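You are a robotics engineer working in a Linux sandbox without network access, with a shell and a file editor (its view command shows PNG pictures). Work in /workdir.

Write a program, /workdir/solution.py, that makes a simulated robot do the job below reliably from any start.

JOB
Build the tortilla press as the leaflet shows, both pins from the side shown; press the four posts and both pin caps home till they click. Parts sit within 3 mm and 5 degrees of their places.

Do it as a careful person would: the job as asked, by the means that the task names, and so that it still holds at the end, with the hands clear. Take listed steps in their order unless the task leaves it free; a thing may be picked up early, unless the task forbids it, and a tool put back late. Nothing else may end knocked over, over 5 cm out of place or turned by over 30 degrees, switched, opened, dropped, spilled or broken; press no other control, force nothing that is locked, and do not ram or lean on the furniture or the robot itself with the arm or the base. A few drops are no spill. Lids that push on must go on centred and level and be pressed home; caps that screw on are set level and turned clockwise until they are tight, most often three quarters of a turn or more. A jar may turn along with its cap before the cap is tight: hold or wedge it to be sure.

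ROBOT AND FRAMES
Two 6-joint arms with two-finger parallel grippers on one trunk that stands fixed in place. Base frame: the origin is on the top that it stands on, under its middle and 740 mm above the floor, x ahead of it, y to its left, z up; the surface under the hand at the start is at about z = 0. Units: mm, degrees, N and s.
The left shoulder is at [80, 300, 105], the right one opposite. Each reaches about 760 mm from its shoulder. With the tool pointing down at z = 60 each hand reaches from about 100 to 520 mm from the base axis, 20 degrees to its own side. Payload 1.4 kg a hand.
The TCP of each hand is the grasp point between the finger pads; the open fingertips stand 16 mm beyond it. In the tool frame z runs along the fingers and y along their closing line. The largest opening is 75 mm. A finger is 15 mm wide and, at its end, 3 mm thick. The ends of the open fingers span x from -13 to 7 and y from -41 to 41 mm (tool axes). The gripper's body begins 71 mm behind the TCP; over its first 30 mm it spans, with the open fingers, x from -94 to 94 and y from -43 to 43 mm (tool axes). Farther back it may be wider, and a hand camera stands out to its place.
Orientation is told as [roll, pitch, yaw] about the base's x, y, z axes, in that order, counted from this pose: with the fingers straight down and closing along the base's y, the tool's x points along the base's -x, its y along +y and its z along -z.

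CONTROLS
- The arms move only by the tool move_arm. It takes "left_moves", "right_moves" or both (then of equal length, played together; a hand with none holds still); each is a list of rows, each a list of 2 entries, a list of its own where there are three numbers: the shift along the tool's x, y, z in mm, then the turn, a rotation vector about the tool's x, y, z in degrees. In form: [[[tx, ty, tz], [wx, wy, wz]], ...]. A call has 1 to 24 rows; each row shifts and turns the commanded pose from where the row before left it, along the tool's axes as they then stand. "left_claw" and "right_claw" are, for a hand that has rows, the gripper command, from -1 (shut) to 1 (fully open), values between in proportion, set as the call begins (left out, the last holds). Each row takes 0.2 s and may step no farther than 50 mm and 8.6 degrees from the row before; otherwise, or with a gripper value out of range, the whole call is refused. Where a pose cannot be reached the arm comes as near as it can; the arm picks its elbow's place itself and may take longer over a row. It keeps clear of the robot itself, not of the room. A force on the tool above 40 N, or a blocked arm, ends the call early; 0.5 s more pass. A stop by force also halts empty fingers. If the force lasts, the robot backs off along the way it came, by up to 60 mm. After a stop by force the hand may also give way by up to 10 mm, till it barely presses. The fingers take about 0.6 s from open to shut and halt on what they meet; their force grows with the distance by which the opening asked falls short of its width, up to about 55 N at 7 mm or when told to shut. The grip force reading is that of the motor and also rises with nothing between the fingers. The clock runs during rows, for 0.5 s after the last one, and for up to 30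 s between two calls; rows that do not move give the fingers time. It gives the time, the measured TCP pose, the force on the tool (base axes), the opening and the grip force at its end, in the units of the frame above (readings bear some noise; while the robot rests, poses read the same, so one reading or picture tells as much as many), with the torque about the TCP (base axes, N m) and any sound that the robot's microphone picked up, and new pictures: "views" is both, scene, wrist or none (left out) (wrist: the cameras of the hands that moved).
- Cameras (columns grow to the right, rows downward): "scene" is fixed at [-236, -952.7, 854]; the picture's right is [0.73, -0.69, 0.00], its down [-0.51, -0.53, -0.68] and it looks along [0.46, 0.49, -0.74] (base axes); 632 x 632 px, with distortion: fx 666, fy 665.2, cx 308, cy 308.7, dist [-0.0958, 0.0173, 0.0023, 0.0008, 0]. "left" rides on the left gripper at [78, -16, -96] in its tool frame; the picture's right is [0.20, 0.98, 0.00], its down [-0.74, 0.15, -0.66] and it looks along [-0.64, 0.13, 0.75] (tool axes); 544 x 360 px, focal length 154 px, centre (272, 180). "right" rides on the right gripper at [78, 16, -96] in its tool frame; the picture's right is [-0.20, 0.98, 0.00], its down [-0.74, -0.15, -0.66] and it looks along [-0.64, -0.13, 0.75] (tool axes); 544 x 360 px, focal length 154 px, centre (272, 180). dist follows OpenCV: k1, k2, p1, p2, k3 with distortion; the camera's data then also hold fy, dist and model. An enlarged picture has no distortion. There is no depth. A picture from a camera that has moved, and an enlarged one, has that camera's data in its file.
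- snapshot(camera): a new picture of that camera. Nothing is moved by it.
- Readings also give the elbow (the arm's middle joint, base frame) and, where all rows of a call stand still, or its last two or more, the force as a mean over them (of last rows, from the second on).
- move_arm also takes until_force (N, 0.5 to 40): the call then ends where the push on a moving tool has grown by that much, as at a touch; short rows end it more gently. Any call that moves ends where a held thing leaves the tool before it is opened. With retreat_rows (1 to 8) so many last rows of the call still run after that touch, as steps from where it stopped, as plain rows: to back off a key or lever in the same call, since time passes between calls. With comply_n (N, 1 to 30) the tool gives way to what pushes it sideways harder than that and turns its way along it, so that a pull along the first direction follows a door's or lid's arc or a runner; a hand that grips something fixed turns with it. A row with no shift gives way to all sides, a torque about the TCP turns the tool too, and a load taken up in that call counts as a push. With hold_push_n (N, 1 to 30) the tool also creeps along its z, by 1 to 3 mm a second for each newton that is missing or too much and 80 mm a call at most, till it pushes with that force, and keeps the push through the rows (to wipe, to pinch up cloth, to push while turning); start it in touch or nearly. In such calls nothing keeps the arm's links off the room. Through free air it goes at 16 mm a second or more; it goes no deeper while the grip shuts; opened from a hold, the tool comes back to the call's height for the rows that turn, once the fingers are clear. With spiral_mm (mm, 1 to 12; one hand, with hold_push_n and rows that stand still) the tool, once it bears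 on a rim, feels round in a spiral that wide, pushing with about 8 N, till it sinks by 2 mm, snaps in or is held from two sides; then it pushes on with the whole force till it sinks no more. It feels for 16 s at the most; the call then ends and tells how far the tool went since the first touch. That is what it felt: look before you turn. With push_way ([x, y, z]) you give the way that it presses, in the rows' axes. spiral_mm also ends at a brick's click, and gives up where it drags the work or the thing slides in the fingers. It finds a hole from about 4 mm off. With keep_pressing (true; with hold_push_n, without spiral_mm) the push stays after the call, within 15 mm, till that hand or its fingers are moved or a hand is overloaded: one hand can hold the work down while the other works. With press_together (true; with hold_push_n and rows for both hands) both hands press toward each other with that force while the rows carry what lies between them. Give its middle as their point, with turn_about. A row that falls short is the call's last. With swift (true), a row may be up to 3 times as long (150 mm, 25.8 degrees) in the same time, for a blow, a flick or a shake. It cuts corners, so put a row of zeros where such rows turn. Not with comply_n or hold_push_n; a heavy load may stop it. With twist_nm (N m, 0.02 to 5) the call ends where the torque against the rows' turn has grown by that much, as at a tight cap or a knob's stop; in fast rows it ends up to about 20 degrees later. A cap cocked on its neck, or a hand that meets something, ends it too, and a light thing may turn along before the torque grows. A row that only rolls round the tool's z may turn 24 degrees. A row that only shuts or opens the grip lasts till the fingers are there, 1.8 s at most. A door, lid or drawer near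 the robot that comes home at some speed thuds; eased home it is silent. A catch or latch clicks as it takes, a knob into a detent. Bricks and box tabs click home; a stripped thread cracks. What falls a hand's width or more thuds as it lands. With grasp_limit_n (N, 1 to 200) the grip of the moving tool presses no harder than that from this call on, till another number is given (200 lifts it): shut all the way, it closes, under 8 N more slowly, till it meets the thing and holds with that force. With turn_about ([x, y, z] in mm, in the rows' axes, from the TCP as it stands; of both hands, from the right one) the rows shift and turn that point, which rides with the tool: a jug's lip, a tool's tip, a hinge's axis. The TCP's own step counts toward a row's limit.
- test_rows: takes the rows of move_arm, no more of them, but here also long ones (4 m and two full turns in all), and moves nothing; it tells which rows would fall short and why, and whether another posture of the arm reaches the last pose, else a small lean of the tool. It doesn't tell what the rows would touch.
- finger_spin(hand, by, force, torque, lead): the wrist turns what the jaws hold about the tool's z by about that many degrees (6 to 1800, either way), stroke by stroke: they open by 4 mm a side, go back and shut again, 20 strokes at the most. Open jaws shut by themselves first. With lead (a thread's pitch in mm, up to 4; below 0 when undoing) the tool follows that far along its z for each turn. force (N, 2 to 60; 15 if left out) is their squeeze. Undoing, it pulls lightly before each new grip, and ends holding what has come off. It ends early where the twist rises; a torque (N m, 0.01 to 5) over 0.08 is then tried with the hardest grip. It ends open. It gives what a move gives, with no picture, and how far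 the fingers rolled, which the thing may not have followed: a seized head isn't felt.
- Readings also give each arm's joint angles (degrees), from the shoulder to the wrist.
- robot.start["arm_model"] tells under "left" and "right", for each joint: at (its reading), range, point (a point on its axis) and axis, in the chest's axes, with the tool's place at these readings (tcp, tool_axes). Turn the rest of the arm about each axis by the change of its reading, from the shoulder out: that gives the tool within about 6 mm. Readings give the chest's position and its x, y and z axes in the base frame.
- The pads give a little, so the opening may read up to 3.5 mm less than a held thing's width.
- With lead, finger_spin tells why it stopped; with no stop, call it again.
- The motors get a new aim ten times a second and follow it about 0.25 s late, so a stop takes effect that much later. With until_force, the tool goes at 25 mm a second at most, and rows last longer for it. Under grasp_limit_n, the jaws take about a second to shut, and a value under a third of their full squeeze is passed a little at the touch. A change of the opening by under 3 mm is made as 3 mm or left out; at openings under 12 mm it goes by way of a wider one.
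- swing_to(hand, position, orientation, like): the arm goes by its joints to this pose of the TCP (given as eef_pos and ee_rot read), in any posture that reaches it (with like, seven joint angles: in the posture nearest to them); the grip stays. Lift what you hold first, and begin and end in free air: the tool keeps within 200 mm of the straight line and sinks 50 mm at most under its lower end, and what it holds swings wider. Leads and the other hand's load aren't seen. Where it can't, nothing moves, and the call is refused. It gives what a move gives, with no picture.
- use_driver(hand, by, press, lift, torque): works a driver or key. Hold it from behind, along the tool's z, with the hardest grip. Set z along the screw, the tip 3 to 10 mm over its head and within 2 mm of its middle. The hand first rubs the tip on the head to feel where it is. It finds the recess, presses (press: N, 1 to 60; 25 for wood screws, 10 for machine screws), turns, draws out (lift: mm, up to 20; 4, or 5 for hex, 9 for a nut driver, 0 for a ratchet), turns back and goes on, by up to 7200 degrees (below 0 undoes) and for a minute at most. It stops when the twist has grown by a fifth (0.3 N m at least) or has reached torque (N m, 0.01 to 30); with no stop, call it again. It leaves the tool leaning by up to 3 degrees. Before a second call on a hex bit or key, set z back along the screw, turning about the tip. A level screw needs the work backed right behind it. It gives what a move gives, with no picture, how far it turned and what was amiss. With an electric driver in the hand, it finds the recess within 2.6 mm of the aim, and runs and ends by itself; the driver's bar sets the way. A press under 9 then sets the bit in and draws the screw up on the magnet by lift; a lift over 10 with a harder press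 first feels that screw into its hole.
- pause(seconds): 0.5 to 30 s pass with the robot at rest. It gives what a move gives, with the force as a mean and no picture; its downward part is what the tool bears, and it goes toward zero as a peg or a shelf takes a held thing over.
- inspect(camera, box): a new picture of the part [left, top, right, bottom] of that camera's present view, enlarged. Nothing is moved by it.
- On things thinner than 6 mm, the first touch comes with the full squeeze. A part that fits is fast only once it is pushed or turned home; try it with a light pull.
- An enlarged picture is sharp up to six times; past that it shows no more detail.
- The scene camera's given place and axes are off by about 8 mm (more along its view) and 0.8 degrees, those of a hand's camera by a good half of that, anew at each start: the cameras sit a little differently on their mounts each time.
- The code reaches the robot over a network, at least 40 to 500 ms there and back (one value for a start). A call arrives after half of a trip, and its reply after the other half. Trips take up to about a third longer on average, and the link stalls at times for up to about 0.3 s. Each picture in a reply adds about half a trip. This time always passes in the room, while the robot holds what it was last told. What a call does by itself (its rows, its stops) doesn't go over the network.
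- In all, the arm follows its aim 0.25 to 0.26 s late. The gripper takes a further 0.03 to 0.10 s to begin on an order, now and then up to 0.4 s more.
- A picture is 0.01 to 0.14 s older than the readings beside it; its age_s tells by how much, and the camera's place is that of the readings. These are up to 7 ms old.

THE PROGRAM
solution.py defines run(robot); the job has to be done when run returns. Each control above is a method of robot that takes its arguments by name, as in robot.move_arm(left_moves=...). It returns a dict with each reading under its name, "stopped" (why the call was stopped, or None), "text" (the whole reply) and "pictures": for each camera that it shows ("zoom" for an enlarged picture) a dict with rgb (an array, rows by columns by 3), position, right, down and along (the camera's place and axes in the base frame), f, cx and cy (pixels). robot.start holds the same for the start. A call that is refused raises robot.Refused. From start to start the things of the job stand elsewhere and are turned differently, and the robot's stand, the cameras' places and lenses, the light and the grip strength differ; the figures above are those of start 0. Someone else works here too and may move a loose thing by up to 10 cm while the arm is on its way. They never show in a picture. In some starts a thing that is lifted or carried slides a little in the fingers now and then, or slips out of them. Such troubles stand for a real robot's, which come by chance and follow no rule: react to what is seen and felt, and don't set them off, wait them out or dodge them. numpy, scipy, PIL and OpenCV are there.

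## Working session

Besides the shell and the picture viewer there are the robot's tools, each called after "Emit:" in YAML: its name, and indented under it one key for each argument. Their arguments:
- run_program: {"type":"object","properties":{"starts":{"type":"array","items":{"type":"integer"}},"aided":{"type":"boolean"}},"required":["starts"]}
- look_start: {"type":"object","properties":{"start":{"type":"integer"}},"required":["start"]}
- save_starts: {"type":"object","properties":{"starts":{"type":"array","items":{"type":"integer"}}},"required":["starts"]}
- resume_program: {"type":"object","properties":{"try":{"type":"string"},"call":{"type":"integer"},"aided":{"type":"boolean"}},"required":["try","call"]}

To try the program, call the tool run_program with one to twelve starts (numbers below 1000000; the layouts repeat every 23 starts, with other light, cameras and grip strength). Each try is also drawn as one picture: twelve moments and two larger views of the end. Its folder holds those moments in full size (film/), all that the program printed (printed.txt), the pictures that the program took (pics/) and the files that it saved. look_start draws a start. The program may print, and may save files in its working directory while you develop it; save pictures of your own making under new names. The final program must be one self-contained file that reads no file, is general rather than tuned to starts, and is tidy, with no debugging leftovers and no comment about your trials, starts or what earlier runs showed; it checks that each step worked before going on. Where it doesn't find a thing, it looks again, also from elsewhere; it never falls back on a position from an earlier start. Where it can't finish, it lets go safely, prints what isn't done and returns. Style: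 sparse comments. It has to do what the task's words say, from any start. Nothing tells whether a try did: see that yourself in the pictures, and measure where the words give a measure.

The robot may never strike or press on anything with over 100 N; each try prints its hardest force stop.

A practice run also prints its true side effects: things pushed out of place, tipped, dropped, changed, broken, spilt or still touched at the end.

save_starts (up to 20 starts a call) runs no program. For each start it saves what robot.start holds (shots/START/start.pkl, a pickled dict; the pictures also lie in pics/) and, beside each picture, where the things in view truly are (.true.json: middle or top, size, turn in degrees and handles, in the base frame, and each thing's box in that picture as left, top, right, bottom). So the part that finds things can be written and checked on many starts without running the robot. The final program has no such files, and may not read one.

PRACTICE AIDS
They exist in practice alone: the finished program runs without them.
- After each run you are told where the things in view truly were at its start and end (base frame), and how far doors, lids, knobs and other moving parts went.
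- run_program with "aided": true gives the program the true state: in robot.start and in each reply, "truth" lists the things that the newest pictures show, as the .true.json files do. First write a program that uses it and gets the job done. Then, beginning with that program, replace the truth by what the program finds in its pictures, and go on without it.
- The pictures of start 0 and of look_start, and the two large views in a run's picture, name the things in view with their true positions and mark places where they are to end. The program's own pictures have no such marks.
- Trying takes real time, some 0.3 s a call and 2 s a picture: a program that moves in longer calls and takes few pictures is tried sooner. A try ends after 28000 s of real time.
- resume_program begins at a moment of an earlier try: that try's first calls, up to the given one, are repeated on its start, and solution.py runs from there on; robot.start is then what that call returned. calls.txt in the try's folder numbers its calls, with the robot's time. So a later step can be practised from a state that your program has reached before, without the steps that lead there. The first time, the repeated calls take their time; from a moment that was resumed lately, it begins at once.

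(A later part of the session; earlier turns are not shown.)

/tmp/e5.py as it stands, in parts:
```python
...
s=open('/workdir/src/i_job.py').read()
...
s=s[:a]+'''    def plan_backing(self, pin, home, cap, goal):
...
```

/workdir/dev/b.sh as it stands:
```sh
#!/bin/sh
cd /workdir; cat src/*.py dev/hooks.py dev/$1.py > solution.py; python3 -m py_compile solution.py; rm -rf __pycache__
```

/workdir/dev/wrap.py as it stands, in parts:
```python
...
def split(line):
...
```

Emit:
run_program:
  starts: [176,172]

```text
start 176: the program ran to its end; ended at 203 s after 191 calls; force stops 0; side effects: none; picture: runs/049_start176/film.png
truly, at the start (base frame, mm): press base middle [340.0, -130.0, 14.0], turned -90.0 degrees; press lid middle [239.0, 98.0, 21.0], turned -39.0 degrees; press lever middle [426.0, 146.0, 25.0], turned 3.0 degrees; hinge pin middle [201.0, -456.0, 22.0], turned 7.0 degrees; hinge pin middle [256.0, -449.0, 22.0], turned 7.0 degrees; short post middle [441.0, -419.0, 8.0], turned 141.0 degrees; short post middle [142.0, -71.0, 8.0], turned 160.0 degrees; tall post middle [347.0, -296.0, 8.0], turned 78.0 degrees; tall post middle [437.0, -273.0, 8.0], turned 48.0 degrees; pin cap middle [303.0, -404.0, 17.0], turned -172.0 degrees; pin cap middle [311.0, -463.0, 17.0], turned -172.0 degrees; cactus jelly jar middle [320.0, 295.0, 41.0], turned -90.0 degrees; pin board middle [255.0, -445.0, 11.0], turned -82.0 degrees; cactus jelly jar middle [210.0, 295.0, 41.0], turned -90.0 degrees; gift crate middle [347.0, 465.0, 20.0], turned -90.0 degrees; post rack middle [255.0, -295.0, 10.0], turned -90.0 degrees
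truly, at the end (base frame, mm): press base middle [340.0, -130.0, 14.0], turned -90.0 degrees; press lid middle [239.0, 98.0, 21.0], turned -39.0 degrees; press lever middle [426.0, 146.0, 25.0], turned 3.0 degrees; hinge pin middle [201.0, -454.0, 22.0], turned 7.0 degrees; hinge pin middle [256.0, -449.0, 22.0], turned 7.0 degrees; short post middle [441.0, -419.0, 8.0], turned 141.0 degrees; short post middle [142.0, -71.0, 8.0], turned 160.0 degrees; tall post middle [347.0, -296.0, 8.0], turned 78.0 degrees; tall post middle [437.0, -273.0, 8.0], turned 48.0 degrees; pin cap middle [306.0, -403.0, 17.0], turned 3.0 degrees; pin cap middle [311.0, -464.0, 17.0], turned -173.0 degrees; pin board middle [255.0, -445.0, 11.0], turned -82.0 degrees; gift crate middle [347.0, 465.0, 20.0], turned -90.0 degrees; cactus jelly jar middle [210.0, 295.0, 41.0], turned -90.0 degrees; cactus jelly jar middle [320.0, 295.0, 41.0], turned -90.0 degrees; post rack middle [255.0, -295.0, 10.0], turned -90.0 degrees
cap 14.2 picked True
  -> test
cap 14.2 picked True
  -> test
pin 7.8 picked True
  -> test
cap 9.1 picked True
  -> test
cap 9.1 picked True
  -> test

start 172: the program ran to its end; ended at 272 s after 198 calls; force stops 0; side effects: none; picture: runs/049_start172/film.png
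truly, at the start (base frame, mm): press base middle [340.0, 70.0, 14.0], turned -90.0 degrees; press lid middle [340.0, 326.0, 21.0], turned 3.0 degrees; press lever middle [460.0, 320.0, 25.0], turned 0.0 degrees; hinge pin middle [203.0, -237.0, 22.0], turned 0.0 degrees; hinge pin middle [258.0, -238.0, 22.0], turned 0.0 degrees; short post middle [204.0, 227.0, 8.0], turned 165.0 degrees; short post middle [145.0, 151.0, 8.0], turned 138.0 degrees; tall post middle [391.0, -98.0, 8.0], turned -81.0 degrees; tall post middle [415.0, -209.0, 8.0], turned -104.0 degrees; pin cap middle [311.0, -199.0, 17.0], turned 180.0 degrees; pin cap middle [310.0, -259.0, 17.0], turned 180.0 degrees; pin board middle [257.0, -234.0, 11.0], turned -90.0 degrees; cactus jelly jar middle [320.0, 495.0, 41.0], turned -90.0 degrees; post rack middle [255.0, -95.0, 10.0], turned -90.0 degrees; tortilla press leaflet middle [597.0, 43.0, 133.0], turned -91.0 degrees; gift crate middle [347.0, 665.0, 20.0], turned -90.0 degrees
truly, at the end (base frame, mm): press base middle [340.0, 70.0, 14.0], turned -90.0 degrees; press lid middle [340.0, 326.0, 21.0], turned 3.0 degrees; press lever middle [460.0, 320.0, 25.0], turned 0.0 degrees; hinge pin middle [203.0, -237.0, 22.0], turned -1.0 degrees; hinge pin middle [258.0, -238.0, 22.0], turned 179.0 degrees; short post middle [204.0, 227.0, 8.0], turned 165.0 degrees; short post middle [145.0, 151.0, 8.0], turned 138.0 degrees; tall post middle [391.0, -98.0, 8.0], turned -81.0 degrees; tall post middle [415.0, -209.0, 8.0], turned -104.0 degrees; pin cap middle [315.0, -202.0, 17.0], turned -6.0 degrees; pin cap middle [315.0, -259.0, 17.0], turned -5.0 degrees; cactus jelly jar middle [210.0, 495.0, 41.0], turned -90.0 degrees; cactus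 jelly jar middle [320.0, 495.0, 41.0], turned -90.0 degrees; gift crate middle [347.0, 665.0, 20.0], turned -90.0 degrees; pin board middle [259.0, -234.0, 11.0], turned -91.0 degrees; post rack middle [255.0, -95.0, 10.0], turned -90.0 degrees
cap 14.2 picked True
  -> test
cap 14.2 picked True
  -> test
pin 7.8 picked True
  -> test
  -> the board is not seen where it was expected
cap 9.1 picked True
  -> test
```

```bash
cd /workdir; grep -E "obs|RESULT|TROUBLE" runs/049_start172/log.txt | cut -c1-200 | tail -30; grep -E "obs" runs/049_start176/log.txt | cut -c1-160 | tail -16; ls runs/049_start172/t*.jpg; python3 -c "
import cv2,glob,numpy as np
f=sorted(glob.glob('runs/049_start172/t*.jpg'),key=lambda s:int(s.split('/t')[-1][:-4]))
cv2.imwrite('dev/o.jpg',np.hstack([cv2.imread(x) for x in f[2:5]]))"
```

```text
[23] obs l ['0.98 0.98 0.98 base'] base: [-24.5   6.4  -7.2  -0.    3.   -0.9]
[24] obs l ['0.95 0.95 0.95 rack'] rack: [-3.   1.6 -1.6  0.2 -0.  -0.7]
[32] obs r ['0.97 0.97 0.97 base'] base: [-14.7  13.7   6.7   1.7  -0.3   2. ]
[33] obs r ['0.96 0.96 0.96 rack'] rack: [-2.   2.4 -0.3  0.2 -0.2 -0.7]
[40] obs r ['1.84 0.87 0.87 cap'] board: [-5.6 -0.5 -1.4 -0.   0.4 -0.1] cap: [-5.8 -0.7 -1.8 -0.1  0.4 -0.3]
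[43] obs r ['1.86 0.89 0.89 cap'] board: [-0.3  0.7  0.1 -0.1  0.   0.2] cap: [-0.2  0.8  0.1 -0.1 -0.  -0. ]
[49] obs r ['0.98 0.98 0.98 board'] board: [ 0.3 -0.6  0.  -0.   0.  -0.1] cap: [-0.  0. -0.  0. -0. -0.]
[49] RESULT cap 14.22824365873601 picked True
[50] TROUBLE test ['trial:2731']
[69] obs r ['1.85 0.88 0.88 cap'] board: [-0.5  0.5 -0.8  0.1  0.1  0.1] cap: [-0.7  0.8 -0.8  0.1  0.1  0.2]
[75] obs r ['0.97 0.97 0.97 board'] board: [ 0.3  0.3  0.1 -0.  -0.  -0. ] cap: [ 0.  0.  0. -0. -0.  0.]
[75] RESULT cap 14.22824365873601 picked True
[76] TROUBLE test ['trial:2731']
[97] obs r ['1.62 0.70 0.70 pin', '1.61 0.70 0.70 pin', '1.59 0.70 0.70 pin'] board: [-2.6  3.6  0.5  0.4  0.3  0.1] pin: [-1.7  3.4  0.5  0.4  0.3 -0.9]
[103] obs r ['0.93 0.94 0.94 board'] board: [ 0.3 -0.3  0.2 -0.  -0.  -0.2] pin: [0. 0. 0. 0. 0. 0.]
[103] RESULT pin 7.771763949303912 picked True
[104] TROUBLE test ['trial:2731']
[123] obs r ['1.78 0.87 0.87 cap'] board: [ 1.  -1.3 -0.1 -0.2 -0.1  0.2] cap: [ 5.  -1.4  0.2 -0.3 -0.   0. ]
[126] obs r ['1.82 0.85 0.85 cap'] board: [ 0.1 -0.5 -0.2 -0.1  0.  -0.2] cap: [ 0.1 -0.8 -0.3 -0.1  0.  -0.3]
[132] obs r ['0.17 0.19 0.19 board', '-0.04 0.21 0.21 board', '0.00 0.25 0.25 board'] board: [ 0.  0.  0.  0. -0. -0.] cap: [ 0.  0.  0.  0. -0.  0.]
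[133] TROUBLE the board is not seen where it was expected ['trial:2728', 'pick:2005', 'check_stayed:1914', 'observe2:2589', 'observe:1051']
[152] obs r ['1.80 0.88 0.88 cap'] board: [-2.9 -0.1 -0.3 -0.1  0.4 -0.2] cap: [ 0.9 -0.9 -0.7 -0.1  0.4 -0.3]
[160] obs r ['0.97 0.97 0.97 board'] board: [ 0.2 -0.5 -0.3 -0.  -0.2 -0.2] cap: [0. 0. 0. 0. 0. 0.]
[160] RESULT cap 9.128243658736011 picked True
[161] TROUBLE test ['trial:2731']
[182] obs r ['0.96 0.97 0.97 base'] base: [-3.8 -0.7  0.3  0.1  0.7  0.7]
[183] obs r ['0.96 0.96 0.96 board'] board: [-0.7  0.5 -0.2  0.1  0.2 -0.1]
[184] obs r ['0.96 0.96 0.96 rack'] rack: [-0.2 -0.4  0.2 -0.   0.1  0.1]
[193] obs r ['0.96 0.96 0.96 rack'] rack: [-1.   1.2  1.7  0.4 -0.1  0.1]
[194] obs r ['0.94 0.94 0.94 board'] board: [-0.3  0.  -0.4 -0.  -0.2  0.1]
[23] obs l ['0.96 0.97 0.97 base'] base: [ -8.  -17.5  16.3  -3.2  -1.    1.6]
[31] obs r ['0.98 0.98 0.98 base'] base: [-8.  -3.3 -0.8  0.   0.6 -3.7]
[32] obs r ['0.92 0.93 0.93 rack'] rack: [ 3.8 -2.6 -0.6  0.  -0.1  2.1]
[40] obs l ['0.95 0.95 0.95 lid'] lid: [ 1.2  8.7 -5.4  1.4 -0.1  1.7]
[54] obs r ['1.83 0.87 0.87 cap'] board: [ 3.4 -4.8 -1.  -0.4  0.3  1.6] cap: [ 4.1 -3.4 -1.  -0.4  0.3  1.5]
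[57] obs r ['1.85 0.87 0.87 cap'] board: [-0.4 -0.3  0.3 -0.1 -0.   0. ] cap: [ 0.  -0.5  0.2 -0.3  0.1 -0.3]
[63] obs r ['0.97 0.97 0.97 board'] board: [-0.6 -0.6 -0.3 -0.   0.2 -0.3] cap: [-0. -0. -0.  0. -0. -0.]
[83] obs r ['1.85 0.89 0.89 cap'] board: [ 1.   0.3 -1.3  0.1  0.1  0.1] cap: [ 1.3  0.3 -1.3  0.   0.1  0. ]
[90] obs r ['0.97 0.97 0.97 board'] board: [ 0.5 -0.2 -0.1 -0.   0.  -0.1] cap: [-0.  0. -0. -0.  0.  0.]
[110] obs r ['1.67 0.71 0.71 pin', '1.64 0.70 0.70 pin', '1.61 0.71 0.71 pin'] board: [-3.8 -0.1  1.1 -0.3  0.3  0.1] pin: [-4.2 -0.3  1.6 -0.3  0.3 -0.6]
[113] obs r ['1.64 0.68 0.68 pin', '1.64 0.68 0.68 pin', '1.61 0.67 0.67 pin'] board: [-1.  -0.3 -0.  -0.1  0.1 -0.1] pin: [-1.1  0.1  0.3 -0.2  0.2 -0.3]
[119] obs r ['0.97 0.97 0.97 board'] board: [ 0.2  1.1 -0.  -0.   0.   0.2] pin: [ 0.  0. -0. -0. -0.  0.]
[139] obs r ['1.83 0.88 0.88 cap'] board: [ 1.2  0.4 -0.9  0.1  0.1  0.3] cap: [ 3.4 -1.  -1.   0.1  0.1  0.3]
[147] obs r ['0.98 0.98 0.98 board'] board: [-0.1 -0.6  0.  -0.   0.  -0.2] cap: [ 0. -0. -0.  0.  0. -0.]
[167] obs r ['1.82 0.86 0.86 cap'] board: [ 0.5  0.4 -1.3  0.2  0.1 -0. ] cap: [ 1.2 -1.3 -1.2  0.2  0.1  0.2]
[174] obs r ['0.97 0.97 0.97 board'] board: [-0.4 -1.  -0.1 -0.1  0.  -0.3] cap: [ 0.  0. -0. -0.  0.  0.]
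runs/049_start172/t103.jpg
runs/049_start172/t132.jpg
runs/049_start172/t160.jpg
runs/049_start172/t49.jpg
runs/049_start172/t75.jpg
```

View /workdir/dev/o.jpg

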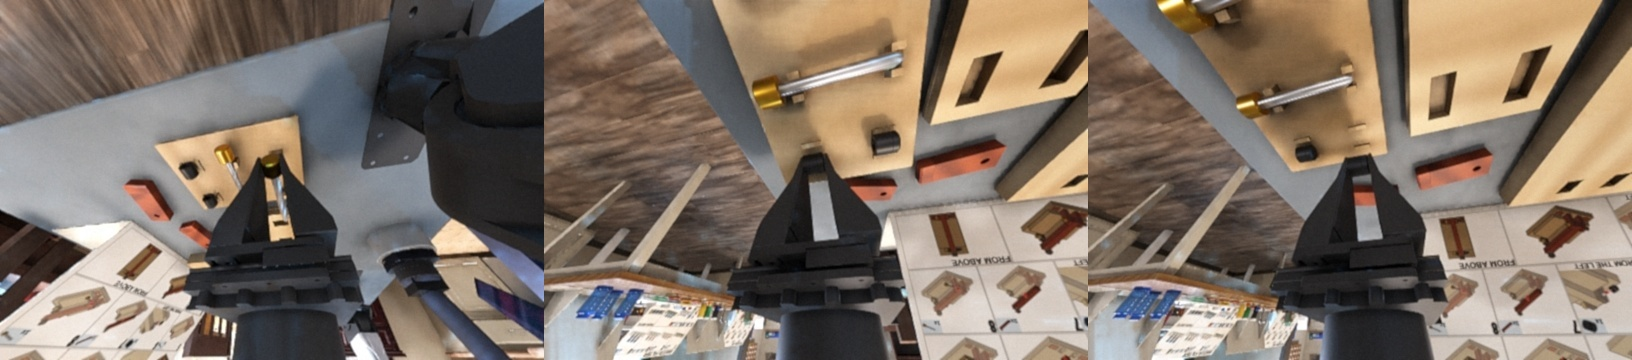

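```bash
cd /workdir; sh dev/b.sh full
```

```text
(no output)
```

Emit:
run_program:
  starts: [178,179,180,181,182,183,184,185,186,187,188,189]

```text
start 178: the program ran to its end; ended at 1010 s after 631 calls; force stops 0; side effects: none; picture: runs/050_start178/film.png
truly, at the start (base frame, mm): press base middle [340.0, 20.0, 14.0], turned -90.0 degrees; press lid middle [233.0, 284.0, 21.0], turned 180.0 degrees; press lever middle [429.0, 313.0, 25.0], turned -22.0 degrees; hinge pin middle [182.0, -296.0, 22.0], turned 5.0 degrees; hinge pin middle [237.0, -291.0, 22.0], turned 5.0 degrees; short post middle [129.0, -12.0, 8.0], turned 64.0 degrees; short post middle [247.0, -385.0, 8.0], turned -179.0 degrees; tall post middle [443.0, -154.0, 8.0], turned 173.0 degrees; tall post middle [346.0, -109.0, 8.0], turned -75.0 degrees; pin cap middle [286.0, -247.0, 17.0], turned -175.0 degrees; pin cap middle [291.0, -307.0, 17.0], turned -175.0 degrees; cactus jelly jar middle [320.0, 445.0, 41.0], turned -90.0 degrees; pin board middle [236.0, -287.0, 11.0], turned -85.0 degrees; post rack middle [255.0, -145.0, 10.0], turned -90.0 degrees; cactus jelly jar middle [210.0, 445.0, 41.0], turned -90.0 degrees; tortilla press leaflet middle [609.0, 40.0, 133.0], turned -89.0 degrees
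truly, at the end (base frame, mm): press base middle [340.0, 20.0, 14.0], turned -90.0 degrees; press lid middle [353.0, 21.0, 48.0], turned -90.0 degrees; press lever middle [351.0, 21.0, 94.0], turned -90.0 degrees; hinge pin middle [236.0, 18.0, 81.0], turned 0.0 degrees; hinge pin middle [440.0, 18.0, 56.0], turned 180.0 degrees; short post middle [440.0, 44.0, 42.0], turned -90.0 degrees; short post middle [440.0, -3.0, 42.0], turned -90.0 degrees; tall post middle [236.0, -4.0, 54.0], turned 90.0 degrees; tall post middle [236.0, 44.0, 54.0], turned -90.0 degrees; pin cap middle [440.0, 61.0, 56.0], turned 180.0 degrees; pin cap middle [236.0, 61.0, 81.0], turned 180.0 degrees; pin board middle [237.0, -287.0, 11.0], turned -85.0 degrees; gift crate middle [347.0, 615.0, 20.0], turned -90.0 degrees; cactus jelly jar middle [320.0, 445.0, 41.0], turned -90.0 degrees; post rack middle [255.0, -145.0, 10.0], turned -90.0 degrees
Trouble: the right hand was stopped on its way.
Trouble: the tall post is not seen where it was expected.
The press is built.

start 179: the program ran to its end; ended at 1023 s after 711 calls; force stops 0; side effects: none; picture: runs/050_start179/film.png
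truly, at the start (base frame, mm): press base middle [337.0, -238.0, 14.0], turned -90.0 degrees; press lid middle [211.0, 1.0, 21.0], turned 41.0 degrees; press lever middle [450.0, 24.0, 25.0], turned 0.0 degrees; hinge pin middle [233.0, -554.0, 22.0], turned 0.0 degrees; hinge pin middle [288.0, -554.0, 22.0], turned 0.0 degrees; short post middle [361.0, -406.0, 8.0], turned 104.0 degrees; tall post middle [49.0, -442.0, 8.0], turned -35.0 degrees; tall post middle [445.0, -374.0, 8.0], turned 39.0 degrees; pin cap middle [341.0, -515.0, 17.0], turned 180.0 degrees; pin cap middle [341.0, -575.0, 17.0], turned 180.0 degrees; cactus jelly jar middle [320.0, 195.0, 41.0], turned -90.0 degrees; gift crate middle [347.0, 365.0, 20.0], turned -90.0 degrees; post rack middle [255.0, -395.0, 10.0], turned -90.0 degrees; tortilla press leaflet middle [606.0, -229.0, 133.0], turned -89.0 degrees; cactus jelly jar middle [210.0, 195.0, 41.0], turned -90.0 degrees; pin board middle [288.0, -550.0, 11.0], turned -90.0 degrees
truly, at the end (base frame, mm): press base middle [336.0, -232.0, 14.0], turned -88.0 degrees; press lid middle [349.0, -232.0, 48.0], turned -87.0 degrees; press lever middle [347.0, -231.0, 94.0], turned -88.0 degrees; hinge pin middle [232.0, -238.0, 81.0], turned 2.0 degrees; hinge pin middle [436.0, -230.0, 56.0], turned 2.0 degrees; short post middle [437.0, -252.0, 42.0], turned 92.0 degrees; short post middle [435.0, -204.0, 42.0], turned 93.0 degrees; tall post middle [233.0, -260.0, 54.0], turned -87.0 degrees; tall post middle [231.0, -213.0, 54.0], turned 92.0 degrees; pin cap middle [434.0, -187.0, 56.0], turned -178.0 degrees; pin cap middle [230.0, -195.0, 81.0], turned -178.0 degrees; gift crate middle [347.0, 365.0, 20.0], turned -90.0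 degrees; post rack middle [255.0, -395.0, 10.0], turned -90.0 degrees; pin board middle [288.0, -550.0, 11.0], turned -90.0 degrees; cactus jelly jar middle [210.0, 195.0, 41.0], turned -90.0 degrees; cactus jelly jar middle [320.0, 195.0, 41.0], turned -90.0 degrees
The press is built.

start 180: the program ran to its end; ended at 998 s after 685 calls; force stops 0; side effects: none; picture: runs/050_start180/film.png
truly, at the start (base frame, mm): press base middle [340.0, -30.0, 14.0], turned -90.0 degrees; press lid middle [222.0, 167.0, 21.0], turned -96.0 degrees; press lever middle [451.0, 214.0, 25.0], turned 8.0 degrees; hinge pin middle [201.0, -354.0, 22.0], turned 6.0 degrees; hinge pin middle [256.0, -349.0, 22.0], turned 6.0 degrees; short post middle [410.0, -176.0, 8.0], turned -43.0 degrees; short post middle [340.0, -224.0, 8.0], turned 89.0 degrees; tall post middle [445.0, -346.0, 8.0], turned 1.0 degrees; tall post middle [138.0, -69.0, 8.0], turned 78.0 degrees; pin cap middle [304.0, -305.0, 17.0], turned -174.0 degrees; pin cap middle [310.0, -365.0, 17.0], turned -174.0 degrees; cactus jelly jar middle [320.0, 395.0, 41.0], turned -90.0 degrees; pin board middle [255.0, -345.0, 11.0], turned -84.0 degrees; post rack middle [255.0, -195.0, 10.0], turned -90.0 degrees; cactus jelly jar middle [210.0, 395.0, 41.0], turned -90.0 degrees; gift crate middle [347.0, 565.0, 20.0], turned -90.0 degrees
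truly, at the end (base frame, mm): press base middle [340.0, -26.0, 14.0], turned -88.0 degrees; press lid middle [352.0, -26.0, 48.0], turned -88.0 degrees; press lever middle [350.0, -25.0, 94.0], turned -88.0 degrees; hinge pin middle [236.0, -31.0, 81.0], turned -178.0 degrees; hinge pin middle [439.0, -24.0, 56.0], turned -179.0 degrees; short post middle [439.0, 1.0, 42.0], turned 92.0 degrees; short post middle [440.0, -46.0, 42.0], turned 92.0 degrees; tall post middle [236.0, -53.0, 54.0], turned -88.0 degrees; tall post middle [235.0, -6.0, 54.0], turned -88.0 degrees; pin cap middle [438.0, 19.0, 56.0], turned -179.0 degrees; pin cap middle [235.0, 12.0, 81.0], turned -178.0 degrees; cactus jelly jar middle [210.0, 395.0, 41.0], turned -90.0 degrees; cactus jelly jar middle [320.0, 395.0, 41.0], turned -90.0 degrees; gift crate middle [347.0, 565.0, 20.0], turned -90.0 degrees; pin board middle [256.0, -345.0, 11.0], turned -84.0 degrees; post rack middle [255.0, -195.0, 10.0], turned -90.0 degrees
Trouble: the pin does not go through.
The press is built.

start 181: the program ran to its end; ended at 1007 s after 786 calls; force stops 0; side effects: none; picture: runs/050_start181/film.png
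truly, at the start (base frame, mm): press base middle [328.0, -121.0, 14.0], turned -92.0 degrees; press lid middle [201.0, 89.0, 21.0], turned -103.0 degrees; press lever middle [410.0, 144.0, 25.0], turned -11.0 degrees; hinge pin middle [218.0, -439.0, 22.0], turned -5.0 degrees; hinge pin middle [273.0, -444.0, 22.0], turned -5.0 degrees; short post middle [485.0, -395.0, 8.0], turned -158.0 degrees; short post middle [124.0, -436.0, 8.0], turned 91.0 degrees; tall post middle [435.0, -270.0, 8.0], turned 133.0 degrees; tall post middle [102.0, -165.0, 8.0], turned 114.0 degrees; pin cap middle [329.0, -410.0, 17.0], turned 175.0 degrees; pin cap middle [324.0, -469.0, 17.0], turned 175.0 degrees; cactus jelly jar middle [320.0, 295.0, 41.0], turned -90.0 degrees; pin board middle [273.0, -440.0, 11.0], turned -95.0 degrees; cactus jelly jar middle [210.0, 295.0, 41.0], turned -90.0 degrees; gift crate middle [347.0, 465.0, 20.0], turned -90.0 degrees; post rack middle [255.0, -295.0, 10.0], turned -90.0 degrees
truly, at the end (base frame, mm): press base middle [328.0, -121.0, 14.0], turned -92.0 degrees; press lid middle [341.0, -121.0, 48.0], turned -92.0 degrees; press lever middle [338.0, -121.0, 94.0], turned -92.0 degrees; hinge pin middle [224.0, -119.0, 81.0], turned 178.0 degrees; hinge pin middle [427.0, -126.0, 56.0], turned -3.0 degrees; short post middle [429.0, -101.0, 42.0], turned 88.0 degrees; short post middle [427.0, -148.0, 42.0], turned -92.0 degrees; tall post middle [225.0, -93.0, 54.0], turned 88.0 degrees; tall post middle [223.0, -141.0, 54.0], turned -92.0 degrees; pin cap middle [429.0, -83.0, 56.0], turned 177.0 degrees; pin cap middle [226.0, -76.0, 81.0], turned 178.0 degrees; pin board middle [273.0, -440.0, 11.0], turned -95.0 degrees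; post rack middle [255.0, -295.0, 10.0], turned -90.0 degrees; cactus jelly jar middle [210.0, 295.0, 41.0], turned -90.0 degrees; gift crate middle [347.0, 465.0, 20.0], turned -90.0 degrees; cactus jelly jar middle [320.0, 295.0, 41.0], turned -90.0 degrees
Trouble: the short post is not seen where it was expected.
The press is built.

start 182: the program ran to its end; ended at 1056 s after 852 calls; force stops 0; side effects: none; picture: runs/050_start182/film.png
truly, at the start (base frame, mm): press base middle [300.0, 93.0, 14.0], turned 88.0 degrees; press lid middle [249.0, 313.0, 21.0], turned -105.0 degrees; press lever middle [557.0, 275.0, 25.0], turned -93.0 degrees; hinge pin middle [233.0, -260.0, 22.0], turned -3.0 degrees; hinge pin middle [288.0, -262.0, 22.0], turned -3.0 degrees; short post middle [415.0, -71.0, 8.0], turned 125.0 degrees; short post middle [127.0, -74.0, 8.0], turned 162.0 degrees; tall post middle [438.0, -284.0, 8.0], turned 159.0 degrees; tall post middle [32.0, -140.0, 8.0], turned 163.0 degrees; pin cap middle [342.0, -225.0, 17.0], turned 178.0 degrees; pin cap middle [340.0, -285.0, 17.0], turned 178.0 degrees; pin board middle [288.0, -258.0, 11.0], turned -92.0 degrees; cactus jelly jar middle [320.0, 495.0, 41.0], turned -90.0 degrees; post rack middle [255.0, -95.0, 10.0], turned -90.0 degrees; cactus jelly jar middle [210.0, 495.0, 41.0], turned -90.0 degrees; tortilla press leaflet middle [602.0, -84.0, 133.0], turned -89.0 degrees
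truly, at the end (base frame, mm): press base middle [301.0, 93.0, 14.0], turned 88.0 degrees; press lid middle [288.0, 93.0, 48.0], turned 88.0 degrees; press lever middle [291.0, 93.0, 94.0], turned 88.0 degrees; hinge pin middle [405.0, 92.0, 81.0], turned 178.0 degrees; hinge pin middle [201.0, 98.0, 56.0], turned 178.0 degrees; short post middle [202.0, 120.0, 42.0], turned -92.0 degrees; short post middle [201.0, 72.0, 42.0], turned 88.0 degrees; tall post middle [406.0, 114.0, 54.0], turned -92.0 degrees; tall post middle [404.0, 66.0, 54.0], turned -92.0 degrees; pin cap middle [200.0, 55.0, 56.0], turned -2.0 degrees; pin cap middle [404.0, 49.0, 81.0], turned -2.0 degrees; pin board middle [288.0, -258.0, 11.0], turned -92.0 degrees; cactus jelly jar middle [210.0, 495.0, 41.0], turned -90.0 degrees; cactus jelly jar middle [320.0, 495.0, 41.0], turned -90.0 degrees; gift crate middle [347.0, 665.0, 20.0], turned -90.0 degrees; post rack middle [255.0, -95.0, 10.0], turned -90.0 degrees
Trouble: the short post is not seen where it was expected.
Trouble: the left hand finds no free way.
The press is built.

start 183: the program ran to its end; ended at 998 s after 608 calls; force stops 0; side effects: none; picture: runs/050_start183/film.png
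truly, at the start (base frame, mm): press base middle [334.0, 31.0, 14.0], turned -91.0 degrees; press lid middle [272.0, 244.0, 21.0], turned 98.0 degrees; press lever middle [425.0, 298.0, 25.0], turned -3.0 degrees; hinge pin middle [293.0, -299.0, 22.0], turned 0.0 degrees; hinge pin middle [348.0, -298.0, 22.0], turned 0.0 degrees; short post middle [392.0, -165.0, 8.0], turned 141.0 degrees; short post middle [117.0, -147.0, 8.0], turned 81.0 degrees; tall post middle [231.0, -351.0, 12.0], turned -128.0 degrees; tall post middle [147.0, 11.0, 8.0], turned -60.0 degrees; pin cap middle [400.0, -259.0, 17.0], turned -180.0 degrees; pin cap middle [401.0, -319.0, 17.0], turned -180.0 degrees; pin board middle [348.0, -294.0, 11.0], turned -90.0 degrees; cactus jelly jar middle [320.0, 445.0, 41.0], turned -90.0 degrees; post rack middle [255.0, -145.0, 10.0], turned -90.0 degrees; cactus jelly jar middle [210.0, 445.0, 41.0], turned -90.0 degrees; tortilla press leaflet middle [602.0, 53.0, 133.0], turned -87.0 degrees
truly, at the end (base frame, mm): press base middle [333.0, 31.0, 14.0], turned -91.0 degrees; press lid middle [346.0, 31.0, 48.0], turned -91.0 degrees; press lever middle [344.0, 31.0, 95.0], turned -91.0 degrees; hinge pin middle [229.0, 31.0, 81.0], turned 179.0 degrees; hinge pin middle [433.0, 27.0, 56.0], turned -1.0 degrees; short post middle [434.0, 53.0, 42.0], turned -91.0 degrees; short post middle [433.0, 6.0, 42.0], turned -91.0 degrees; tall post middle [229.0, 9.0, 54.0], turned -91.0 degrees; tall post middle [230.0, 57.0, 54.0], turned 89.0 degrees; pin cap middle [434.0, 70.0, 56.0], turned 179.0 degrees; pin cap middle [230.0, 74.0, 81.0], turned 179.0 degrees; cactus jelly jar middle [210.0, 445.0, 41.0], turned -90.0 degrees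; cactus jelly jar middle [320.0, 445.0, 41.0], turned -90.0 degrees; gift crate middle [347.0, 615.0, 20.0], turned -90.0 degrees
The press is built.

start 184: the program ran to its end; ended at 1079 s after 908 calls; force stops 0; side effects: none; picture: runs/050_start184/film.png
truly, at the start (base frame, mm): press base middle [289.0, -369.0, 14.0], turned -88.0 degrees; press lid middle [225.0, -131.0, 21.0], turned 58.0 degrees; press lever middle [389.0, -70.0, 25.0], turned -2.0 degrees; hinge pin middle [181.0, -699.0, 22.0], turned 0.0 degrees; hinge pin middle [236.0, -699.0, 22.0], turned 0.0 degrees; short post middle [398.0, -738.0, 8.0], turned 159.0 degrees; short post middle [102.0, -501.0, 8.0], turned -73.0 degrees; tall post middle [69.0, -693.0, 8.0], turned -45.0 degrees; tall post middle [402.0, -669.0, 8.0], turned -1.0 degrees; pin cap middle [288.0, -660.0, 17.0], turned -180.0 degrees; pin cap middle [288.0, -720.0, 17.0], turned -180.0 degrees; gift crate middle [297.0, 215.0, 20.0], turned -90.0 degrees; tortilla press leaflet middle [559.0, -427.0, 133.0], turned -89.0 degrees; cactus jelly jar middle [270.0, 45.0, 41.0], turned -90.0 degrees; post rack middle [205.0, -545.0, 10.0], turned -90.0 degrees; cactus jelly jar middle [160.0, 45.0, 41.0], turned -90.0 degrees
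truly, at the end (base frame, mm): press base middle [289.0, -367.0, 14.0], turned -87.0 degrees; press lid middle [302.0, -367.0, 48.0], turned -87.0 degrees; press lever middle [300.0, -366.0, 94.0], turned -88.0 degrees; hinge pin middle [186.0, -374.0, 81.0], turned 2.0 degrees; hinge pin middle [389.0, -364.0, 56.0], turned -177.0 degrees; short post middle [390.0, -386.0, 42.0], turned 93.0 degrees; short post middle [388.0, -339.0, 42.0], turned 93.0 degrees; tall post middle [186.0, -395.0, 54.0], turned 92.0 degrees; tall post middle [184.0, -348.0, 54.0], turned 92.0 degrees; pin cap middle [387.0, -321.0, 56.0], turned -177.0 degrees; pin cap middle [184.0, -331.0, 81.0], turned 2.0 degrees; post rack middle [205.0, -545.0, 10.0], turned -90.0 degrees; gift crate middle [297.0, 215.0, 20.0], turned -90.0 degrees; pin board middle [235.0, -695.0, 11.0], turned -90.0 degrees
Trouble: the pin is not seen where it was expected.
The press is built.

start 185: the program ran to its end; ended at 1293 s after 846 calls; force stops 2, the hardest at 46 N; side effects: none; picture: runs/050_start185/film.png
truly, at the start (base frame, mm): press base middle [345.0, -28.0, 14.0], turned -92.0 degrees; press lid middle [233.0, 165.0, 21.0], turned 87.0 degrees; press lever middle [350.0, 296.0, 25.0], turned 88.0 degrees; hinge pin middle [200.0, -365.0, 22.0], turned 11.0 degrees; hinge pin middle [253.0, -354.0, 22.0], turned 11.0 degrees; short post middle [157.0, -69.0, 8.0], turned -125.0 degrees; short post middle [440.0, -227.0, 8.0], turned 37.0 degrees; tall post middle [84.0, -74.0, 8.0], turned -108.0 degrees; tall post middle [410.0, -376.0, 8.0], turned 179.0 degrees; pin cap middle [297.0, -305.0, 17.0], turned -169.0 degrees; pin cap middle [309.0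, -364.0, 17.0], turned -169.0 degrees; cactus jelly jar middle [320.0, 395.0, 41.0], turned -90.0 degrees; pin board middle [252.0, -350.0, 11.0], turned -79.0 degrees; post rack middle [255.0, -195.0, 10.0], turned -90.0 degrees; cactus jelly jar middle [210.0, 395.0, 41.0], turned -90.0 degrees; tortilla press leaflet middle [601.0, -72.0, 133.0], turned -88.0 degrees
truly, at the end (base frame, mm): press base middle [339.0, -13.0, 14.0], turned -98.0 degrees; press lid middle [351.0, -16.0, 48.0], turned -98.0 degrees; press lever middle [349.0, -15.0, 94.0], turned -98.0 degrees; hinge pin middle [236.0, -1.0, 81.0], turned 172.0 degrees; hinge pin middle [437.0, -29.0, 56.0], turned 172.0 degrees; short post middle [441.0, -4.0, 42.0], turned 82.0 degrees; short post middle [434.0, -51.0, 42.0], turned -97.0 degrees; tall post middle [239.0, 24.0, 54.0], turned 82.0 degrees; tall post middle [232.0, -22.0, 54.0], turned -98.0 degrees; pin cap middle [443.0, 13.0, 56.0], turned 172.0 degrees; pin cap middle [242.0, 42.0, 81.0], turned 172.0 degrees; gift crate middle [347.0, 565.0, 20.0], turned -90.0 degrees; cactus jelly jar middle [210.0, 395.0, 41.0], turned -90.0 degrees; cactus jelly jar middle [320.0, 395.0, 41.0], turned -90.0 degrees; pin board middle [253.0, -350.0, 11.0], turned -79.0 degrees; post rack middle [255.0, -195.0, 10.0], turned -90.0 degrees
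Trouble: the lever is not seen where it was expected.
Trouble: the pin does not go through.
The press is built.

start 186: the program ran to its end; ended at 898 s after 638 calls; force stops 0; side effects: none; picture: runs/050_start186/film.png
truly, at the start (base frame, mm): press base middle [346.0, -217.0, 14.0], turned -91.0 degrees; press lid middle [221.0, 40.0, 21.0], turned -82.0 degrees; press lever middle [384.0, 34.0, 25.0], turned -1.0 degrees; hinge pin middle [245.0, -544.0, 22.0], turned -6.0 degrees; hinge pin middle [300.0, -549.0, 22.0], turned -6.0 degrees; short post middle [70.0, -591.0, 8.0], turned -46.0 degrees; short post middle [475.0, -356.0, 8.0], turned 54.0 degrees; tall post middle [385.0, -374.0, 8.0], turned 171.0 degrees; tall post middle [461.0, -478.0, 8.0], turned 131.0 degrees; pin cap middle [356.0, -516.0, 17.0], turned 174.0 degrees; pin cap middle [350.0, -576.0, 17.0], turned 174.0 degrees; cactus jelly jar middle [320.0, 195.0, 41.0], turned -90.0 degrees; gift crate middle [347.0, 365.0, 20.0], turned -90.0 degrees; pin board middle [300.0, -545.0, 11.0], turned -96.0 degrees; post rack middle [255.0, -395.0, 10.0], turned -90.0 degrees; cactus jelly jar middle [210.0, 195.0, 41.0], turned -90.0 degrees
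truly, at the end (base frame, mm): press base middle [346.0, -217.0, 14.0], turned -91.0 degrees; press lid middle [358.0, -217.0, 48.0], turned -91.0 degrees; press lever middle [356.0, -217.0, 95.0], turned -91.0 degrees; hinge pin middle [242.0, -217.0, 81.0], turned -1.0 degrees; hinge pin middle [445.0, -221.0, 56.0], turned 0.0 degrees; short post middle [445.0, -243.0, 42.0], turned -91.0 degrees; short post middle [446.0, -195.0, 42.0], turned -91.0 degrees; tall post middle [242.0, -191.0, 54.0], turned -91.0 degrees; tall post middle [241.0, -239.0, 54.0], turned -91.0 degrees; pin cap middle [446.0, -178.0, 56.0], turned 180.0 degrees; pin cap middle [242.0, -174.0, 81.0], turned 179.0 degrees; post rack middle [255.0, -395.0, 10.0], turned -90.0 degrees; pin board middle [299.0, -545.0, 11.0], turned -96.0 degrees; gift crate middle [347.0, 365.0, 20.0], turned -90.0 degrees; cactus jelly jar middle [320.0, 195.0, 41.0], turned -90.0 degrees
The press is built.

start 187: the program ran to its end; ended at 1175 s after 764 calls; force stops 0; side effects: none; picture: runs/050_start187/film.png
truly, at the start (base frame, mm): press base middle [345.0, 71.0, 14.0], turned -93.0 degrees; press lid middle [271.0, 305.0, 21.0], turned 48.0 degrees; press lever middle [449.0, 351.0, 25.0], turned 8.0 degrees; hinge pin middle [315.0, -247.0, 22.0], turned -11.0 degrees; hinge pin middle [369.0, -258.0, 22.0], turned -11.0 degrees; short post middle [157.0, -29.0, 8.0], turned 176.0 degrees; tall post middle [113.0, -94.0, 8.0], turned 174.0 degrees; tall post middle [148.0, 30.0, 8.0], turned -12.0 degrees; pin cap middle [428.0, -230.0, 17.0], turned 169.0 degrees; pin cap middle [416.0, -289.0, 17.0], turned 169.0 degrees; pin board middle [369.0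, -254.0, 11.0], turned -101.0 degrees; cactus jelly jar middle [320.0, 495.0, 41.0], turned -90.0 degrees; post rack middle [255.0, -95.0, 10.0], turned -90.0 degrees; cactus jelly jar middle [210.0, 495.0, 41.0], turned -90.0 degrees; tortilla press leaflet middle [605.0, 22.0, 133.0], turned -92.0 degrees; gift crate middle [347.0, 665.0, 20.0], turned -90.0 degrees
truly, at the end (base frame, mm): press base middle [347.0, 73.0, 14.0], turned -93.0 degrees; press lid middle [359.0, 71.0, 48.0], turned -92.0 degrees; press lever middle [357.0, 72.0, 94.0], turned -93.0 degrees; hinge pin middle [446.0, 66.0, 56.0], turned 177.0 degrees; hinge pin middle [242.0, 76.0, 81.0], turned -3.0 degrees; short post middle [445.0, 45.0, 42.0], turned 88.0 degrees; short post middle [448.0, 92.0, 42.0], turned 88.0 degrees; tall post middle [242.0, 54.0, 54.0], turned 87.0 degrees; tall post middle [244.0, 101.0, 54.0], turned 88.0 degrees; pin cap middle [449.0, 109.0, 56.0], turned 177.0 degrees; pin cap middle [244.0, 119.0, 81.0], turned 177.0 degrees; cactus jelly jar middle [210.0, 495.0, 41.0], turned -90.0 degrees; cactus jelly jar middle [320.0, 495.0, 41.0], turned -90.0 degrees; gift crate middle [347.0, 665.0, 20.0], turned -90.0 degrees
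Trouble: the left hand was stopped on its way.
Trouble: the base is not seen where it was expected.
The press is built.

start 188: the program ran to its end; ended at 842 s after 646 calls; force stops 0; side effects: none; picture: runs/050_start188/film.png
truly, at the start (base frame, mm): press base middle [340.0, 70.0, 14.0], turned -90.0 degrees; press lid middle [307.0, 336.0, 21.0], turned 15.0 degrees; press lever middle [466.0, 318.0, 25.0], turned -1.0 degrees; hinge pin middle [239.0, -266.0, 22.0], turned 0.0 degrees; hinge pin middle [294.0, -266.0, 22.0], turned 0.0 degrees; short post middle [423.0, -159.0, 8.0], turned -117.0 degrees; short post middle [125.0, -147.0, 8.0], turned 108.0 degrees; tall post middle [136.0, 21.0, 8.0], turned -161.0 degrees; tall post middle [389.0, -65.0, 8.0], turned -156.0 degrees; pin cap middle [346.0, -227.0, 17.0], turned -180.0 degrees; pin cap middle [346.0, -287.0, 17.0], turned -180.0 degrees; pin board middle [293.0, -262.0, 11.0], turned -90.0 degrees; cactus jelly jar middle [320.0, 495.0, 41.0], turned -90.0 degrees; post rack middle [255.0, -95.0, 10.0], turned -90.0 degrees; cactus jelly jar middle [210.0, 495.0, 41.0], turned -90.0 degrees; tortilla press leaflet middle [599.0, 78.0, 133.0], turned -90.0 degrees
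truly, at the end (base frame, mm): press base middle [340.0, 70.0, 14.0], turned -90.0 degrees; press lid middle [353.0, 70.0, 48.0], turned -90.0 degrees; press lever middle [350.0, 70.0, 94.0], turned -90.0 degrees; hinge pin middle [236.0, 68.0, 81.0], turned 0.0 degrees; hinge pin middle [440.0, 68.0, 56.0], turned -180.0 degrees; short post middle [440.0, 94.0, 42.0], turned 90.0 degrees; short post middle [440.0, 46.0, 42.0], turned -90.0 degrees; tall post middle [236.0, 46.0, 54.0], turned 90.0 degrees; tall post middle [236.0, 94.0, 54.0], turned 90.0 degrees; pin cap middle [440.0, 111.0, 56.0], turned 180.0 degrees; pin cap middle [236.0, 111.0, 81.0], turned -180.0 degrees; pin board middle [293.0, -262.0, 11.0], turned -90.0 degrees; cactus jelly jar middle [210.0, 495.0, 41.0], turned -90.0 degrees
The press is built.

start 189: the program ran to its end; ended at 851 s after 672 calls; force stops 0; side effects: none; picture: runs/050_start189/film.png
truly, at the start (base frame, mm): press base middle [359.0, 68.0, 14.0], turned -91.0 degrees; press lid middle [251.0, 283.0, 21.0], turned 99.0 degrees; press lever middle [456.0, 343.0, 25.0], turned 9.0 degrees; hinge pin middle [223.0, -242.0, 22.0], turned -6.0 degrees; hinge pin middle [278.0, -247.0, 22.0], turned -6.0 degrees; short post middle [130.0, -203.0, 8.0], turned 36.0 degrees; short post middle [435.0, -125.0, 8.0], turned -163.0 degrees; tall post middle [123.0, 84.0, 8.0], turned -141.0 degrees; tall post middle [107.0, -52.0, 8.0], turned 117.0 degrees; pin cap middle [334.0, -214.0, 17.0], turned 174.0 degrees; pin cap middle [328.0, -274.0, 17.0], turned 174.0 degrees; pin board middle [278.0, -243.0, 11.0], turned -96.0 degrees; cactus jelly jar middle [320.0, 495.0, 41.0],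 turned -90.0 degrees; post rack middle [255.0, -95.0, 10.0], turned -90.0 degrees; cactus jelly jar middle [210.0, 495.0, 41.0], turned -90.0 degrees; tortilla press leaflet middle [604.0, 40.0, 133.0], turned -90.0 degrees
truly, at the end (base frame, mm): press base middle [356.0, 69.0, 14.0], turned -91.0 degrees; press lid middle [368.0, 69.0, 48.0], turned -91.0 degrees; press lever middle [366.0, 69.0, 95.0], turned -91.0 degrees; hinge pin middle [253.0, 69.0, 81.0], turned -1.0 degrees; hinge pin middle [456.0, 66.0, 56.0], turned 179.0 degrees; short post middle [456.0, 44.0, 42.0], turned 89.0 degrees; short post middle [456.0, 91.0, 42.0], turned 90.0 degrees; tall post middle [253.0, 94.0, 54.0], turned 89.0 degrees; tall post middle [252.0, 47.0, 54.0], turned -91.0 degrees; pin cap middle [457.0, 109.0, 56.0], turned 179.0 degrees; pin cap middle [253.0, 112.0, 81.0], turned 179.0 degrees; cactus jelly jar middle [210.0, 495.0, 41.0], turned -90.0 degrees; cactus jelly jar middle [320.0, 495.0, 41.0], turned -90.0 degrees; gift crate middle [347.0, 665.0, 20.0], turned -90.0 degrees; pin board middle [278.0, -243.0, 11.0], turned -95.0 degrees
Trouble: the lid is not seen where it was expected.
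The press is built.
```

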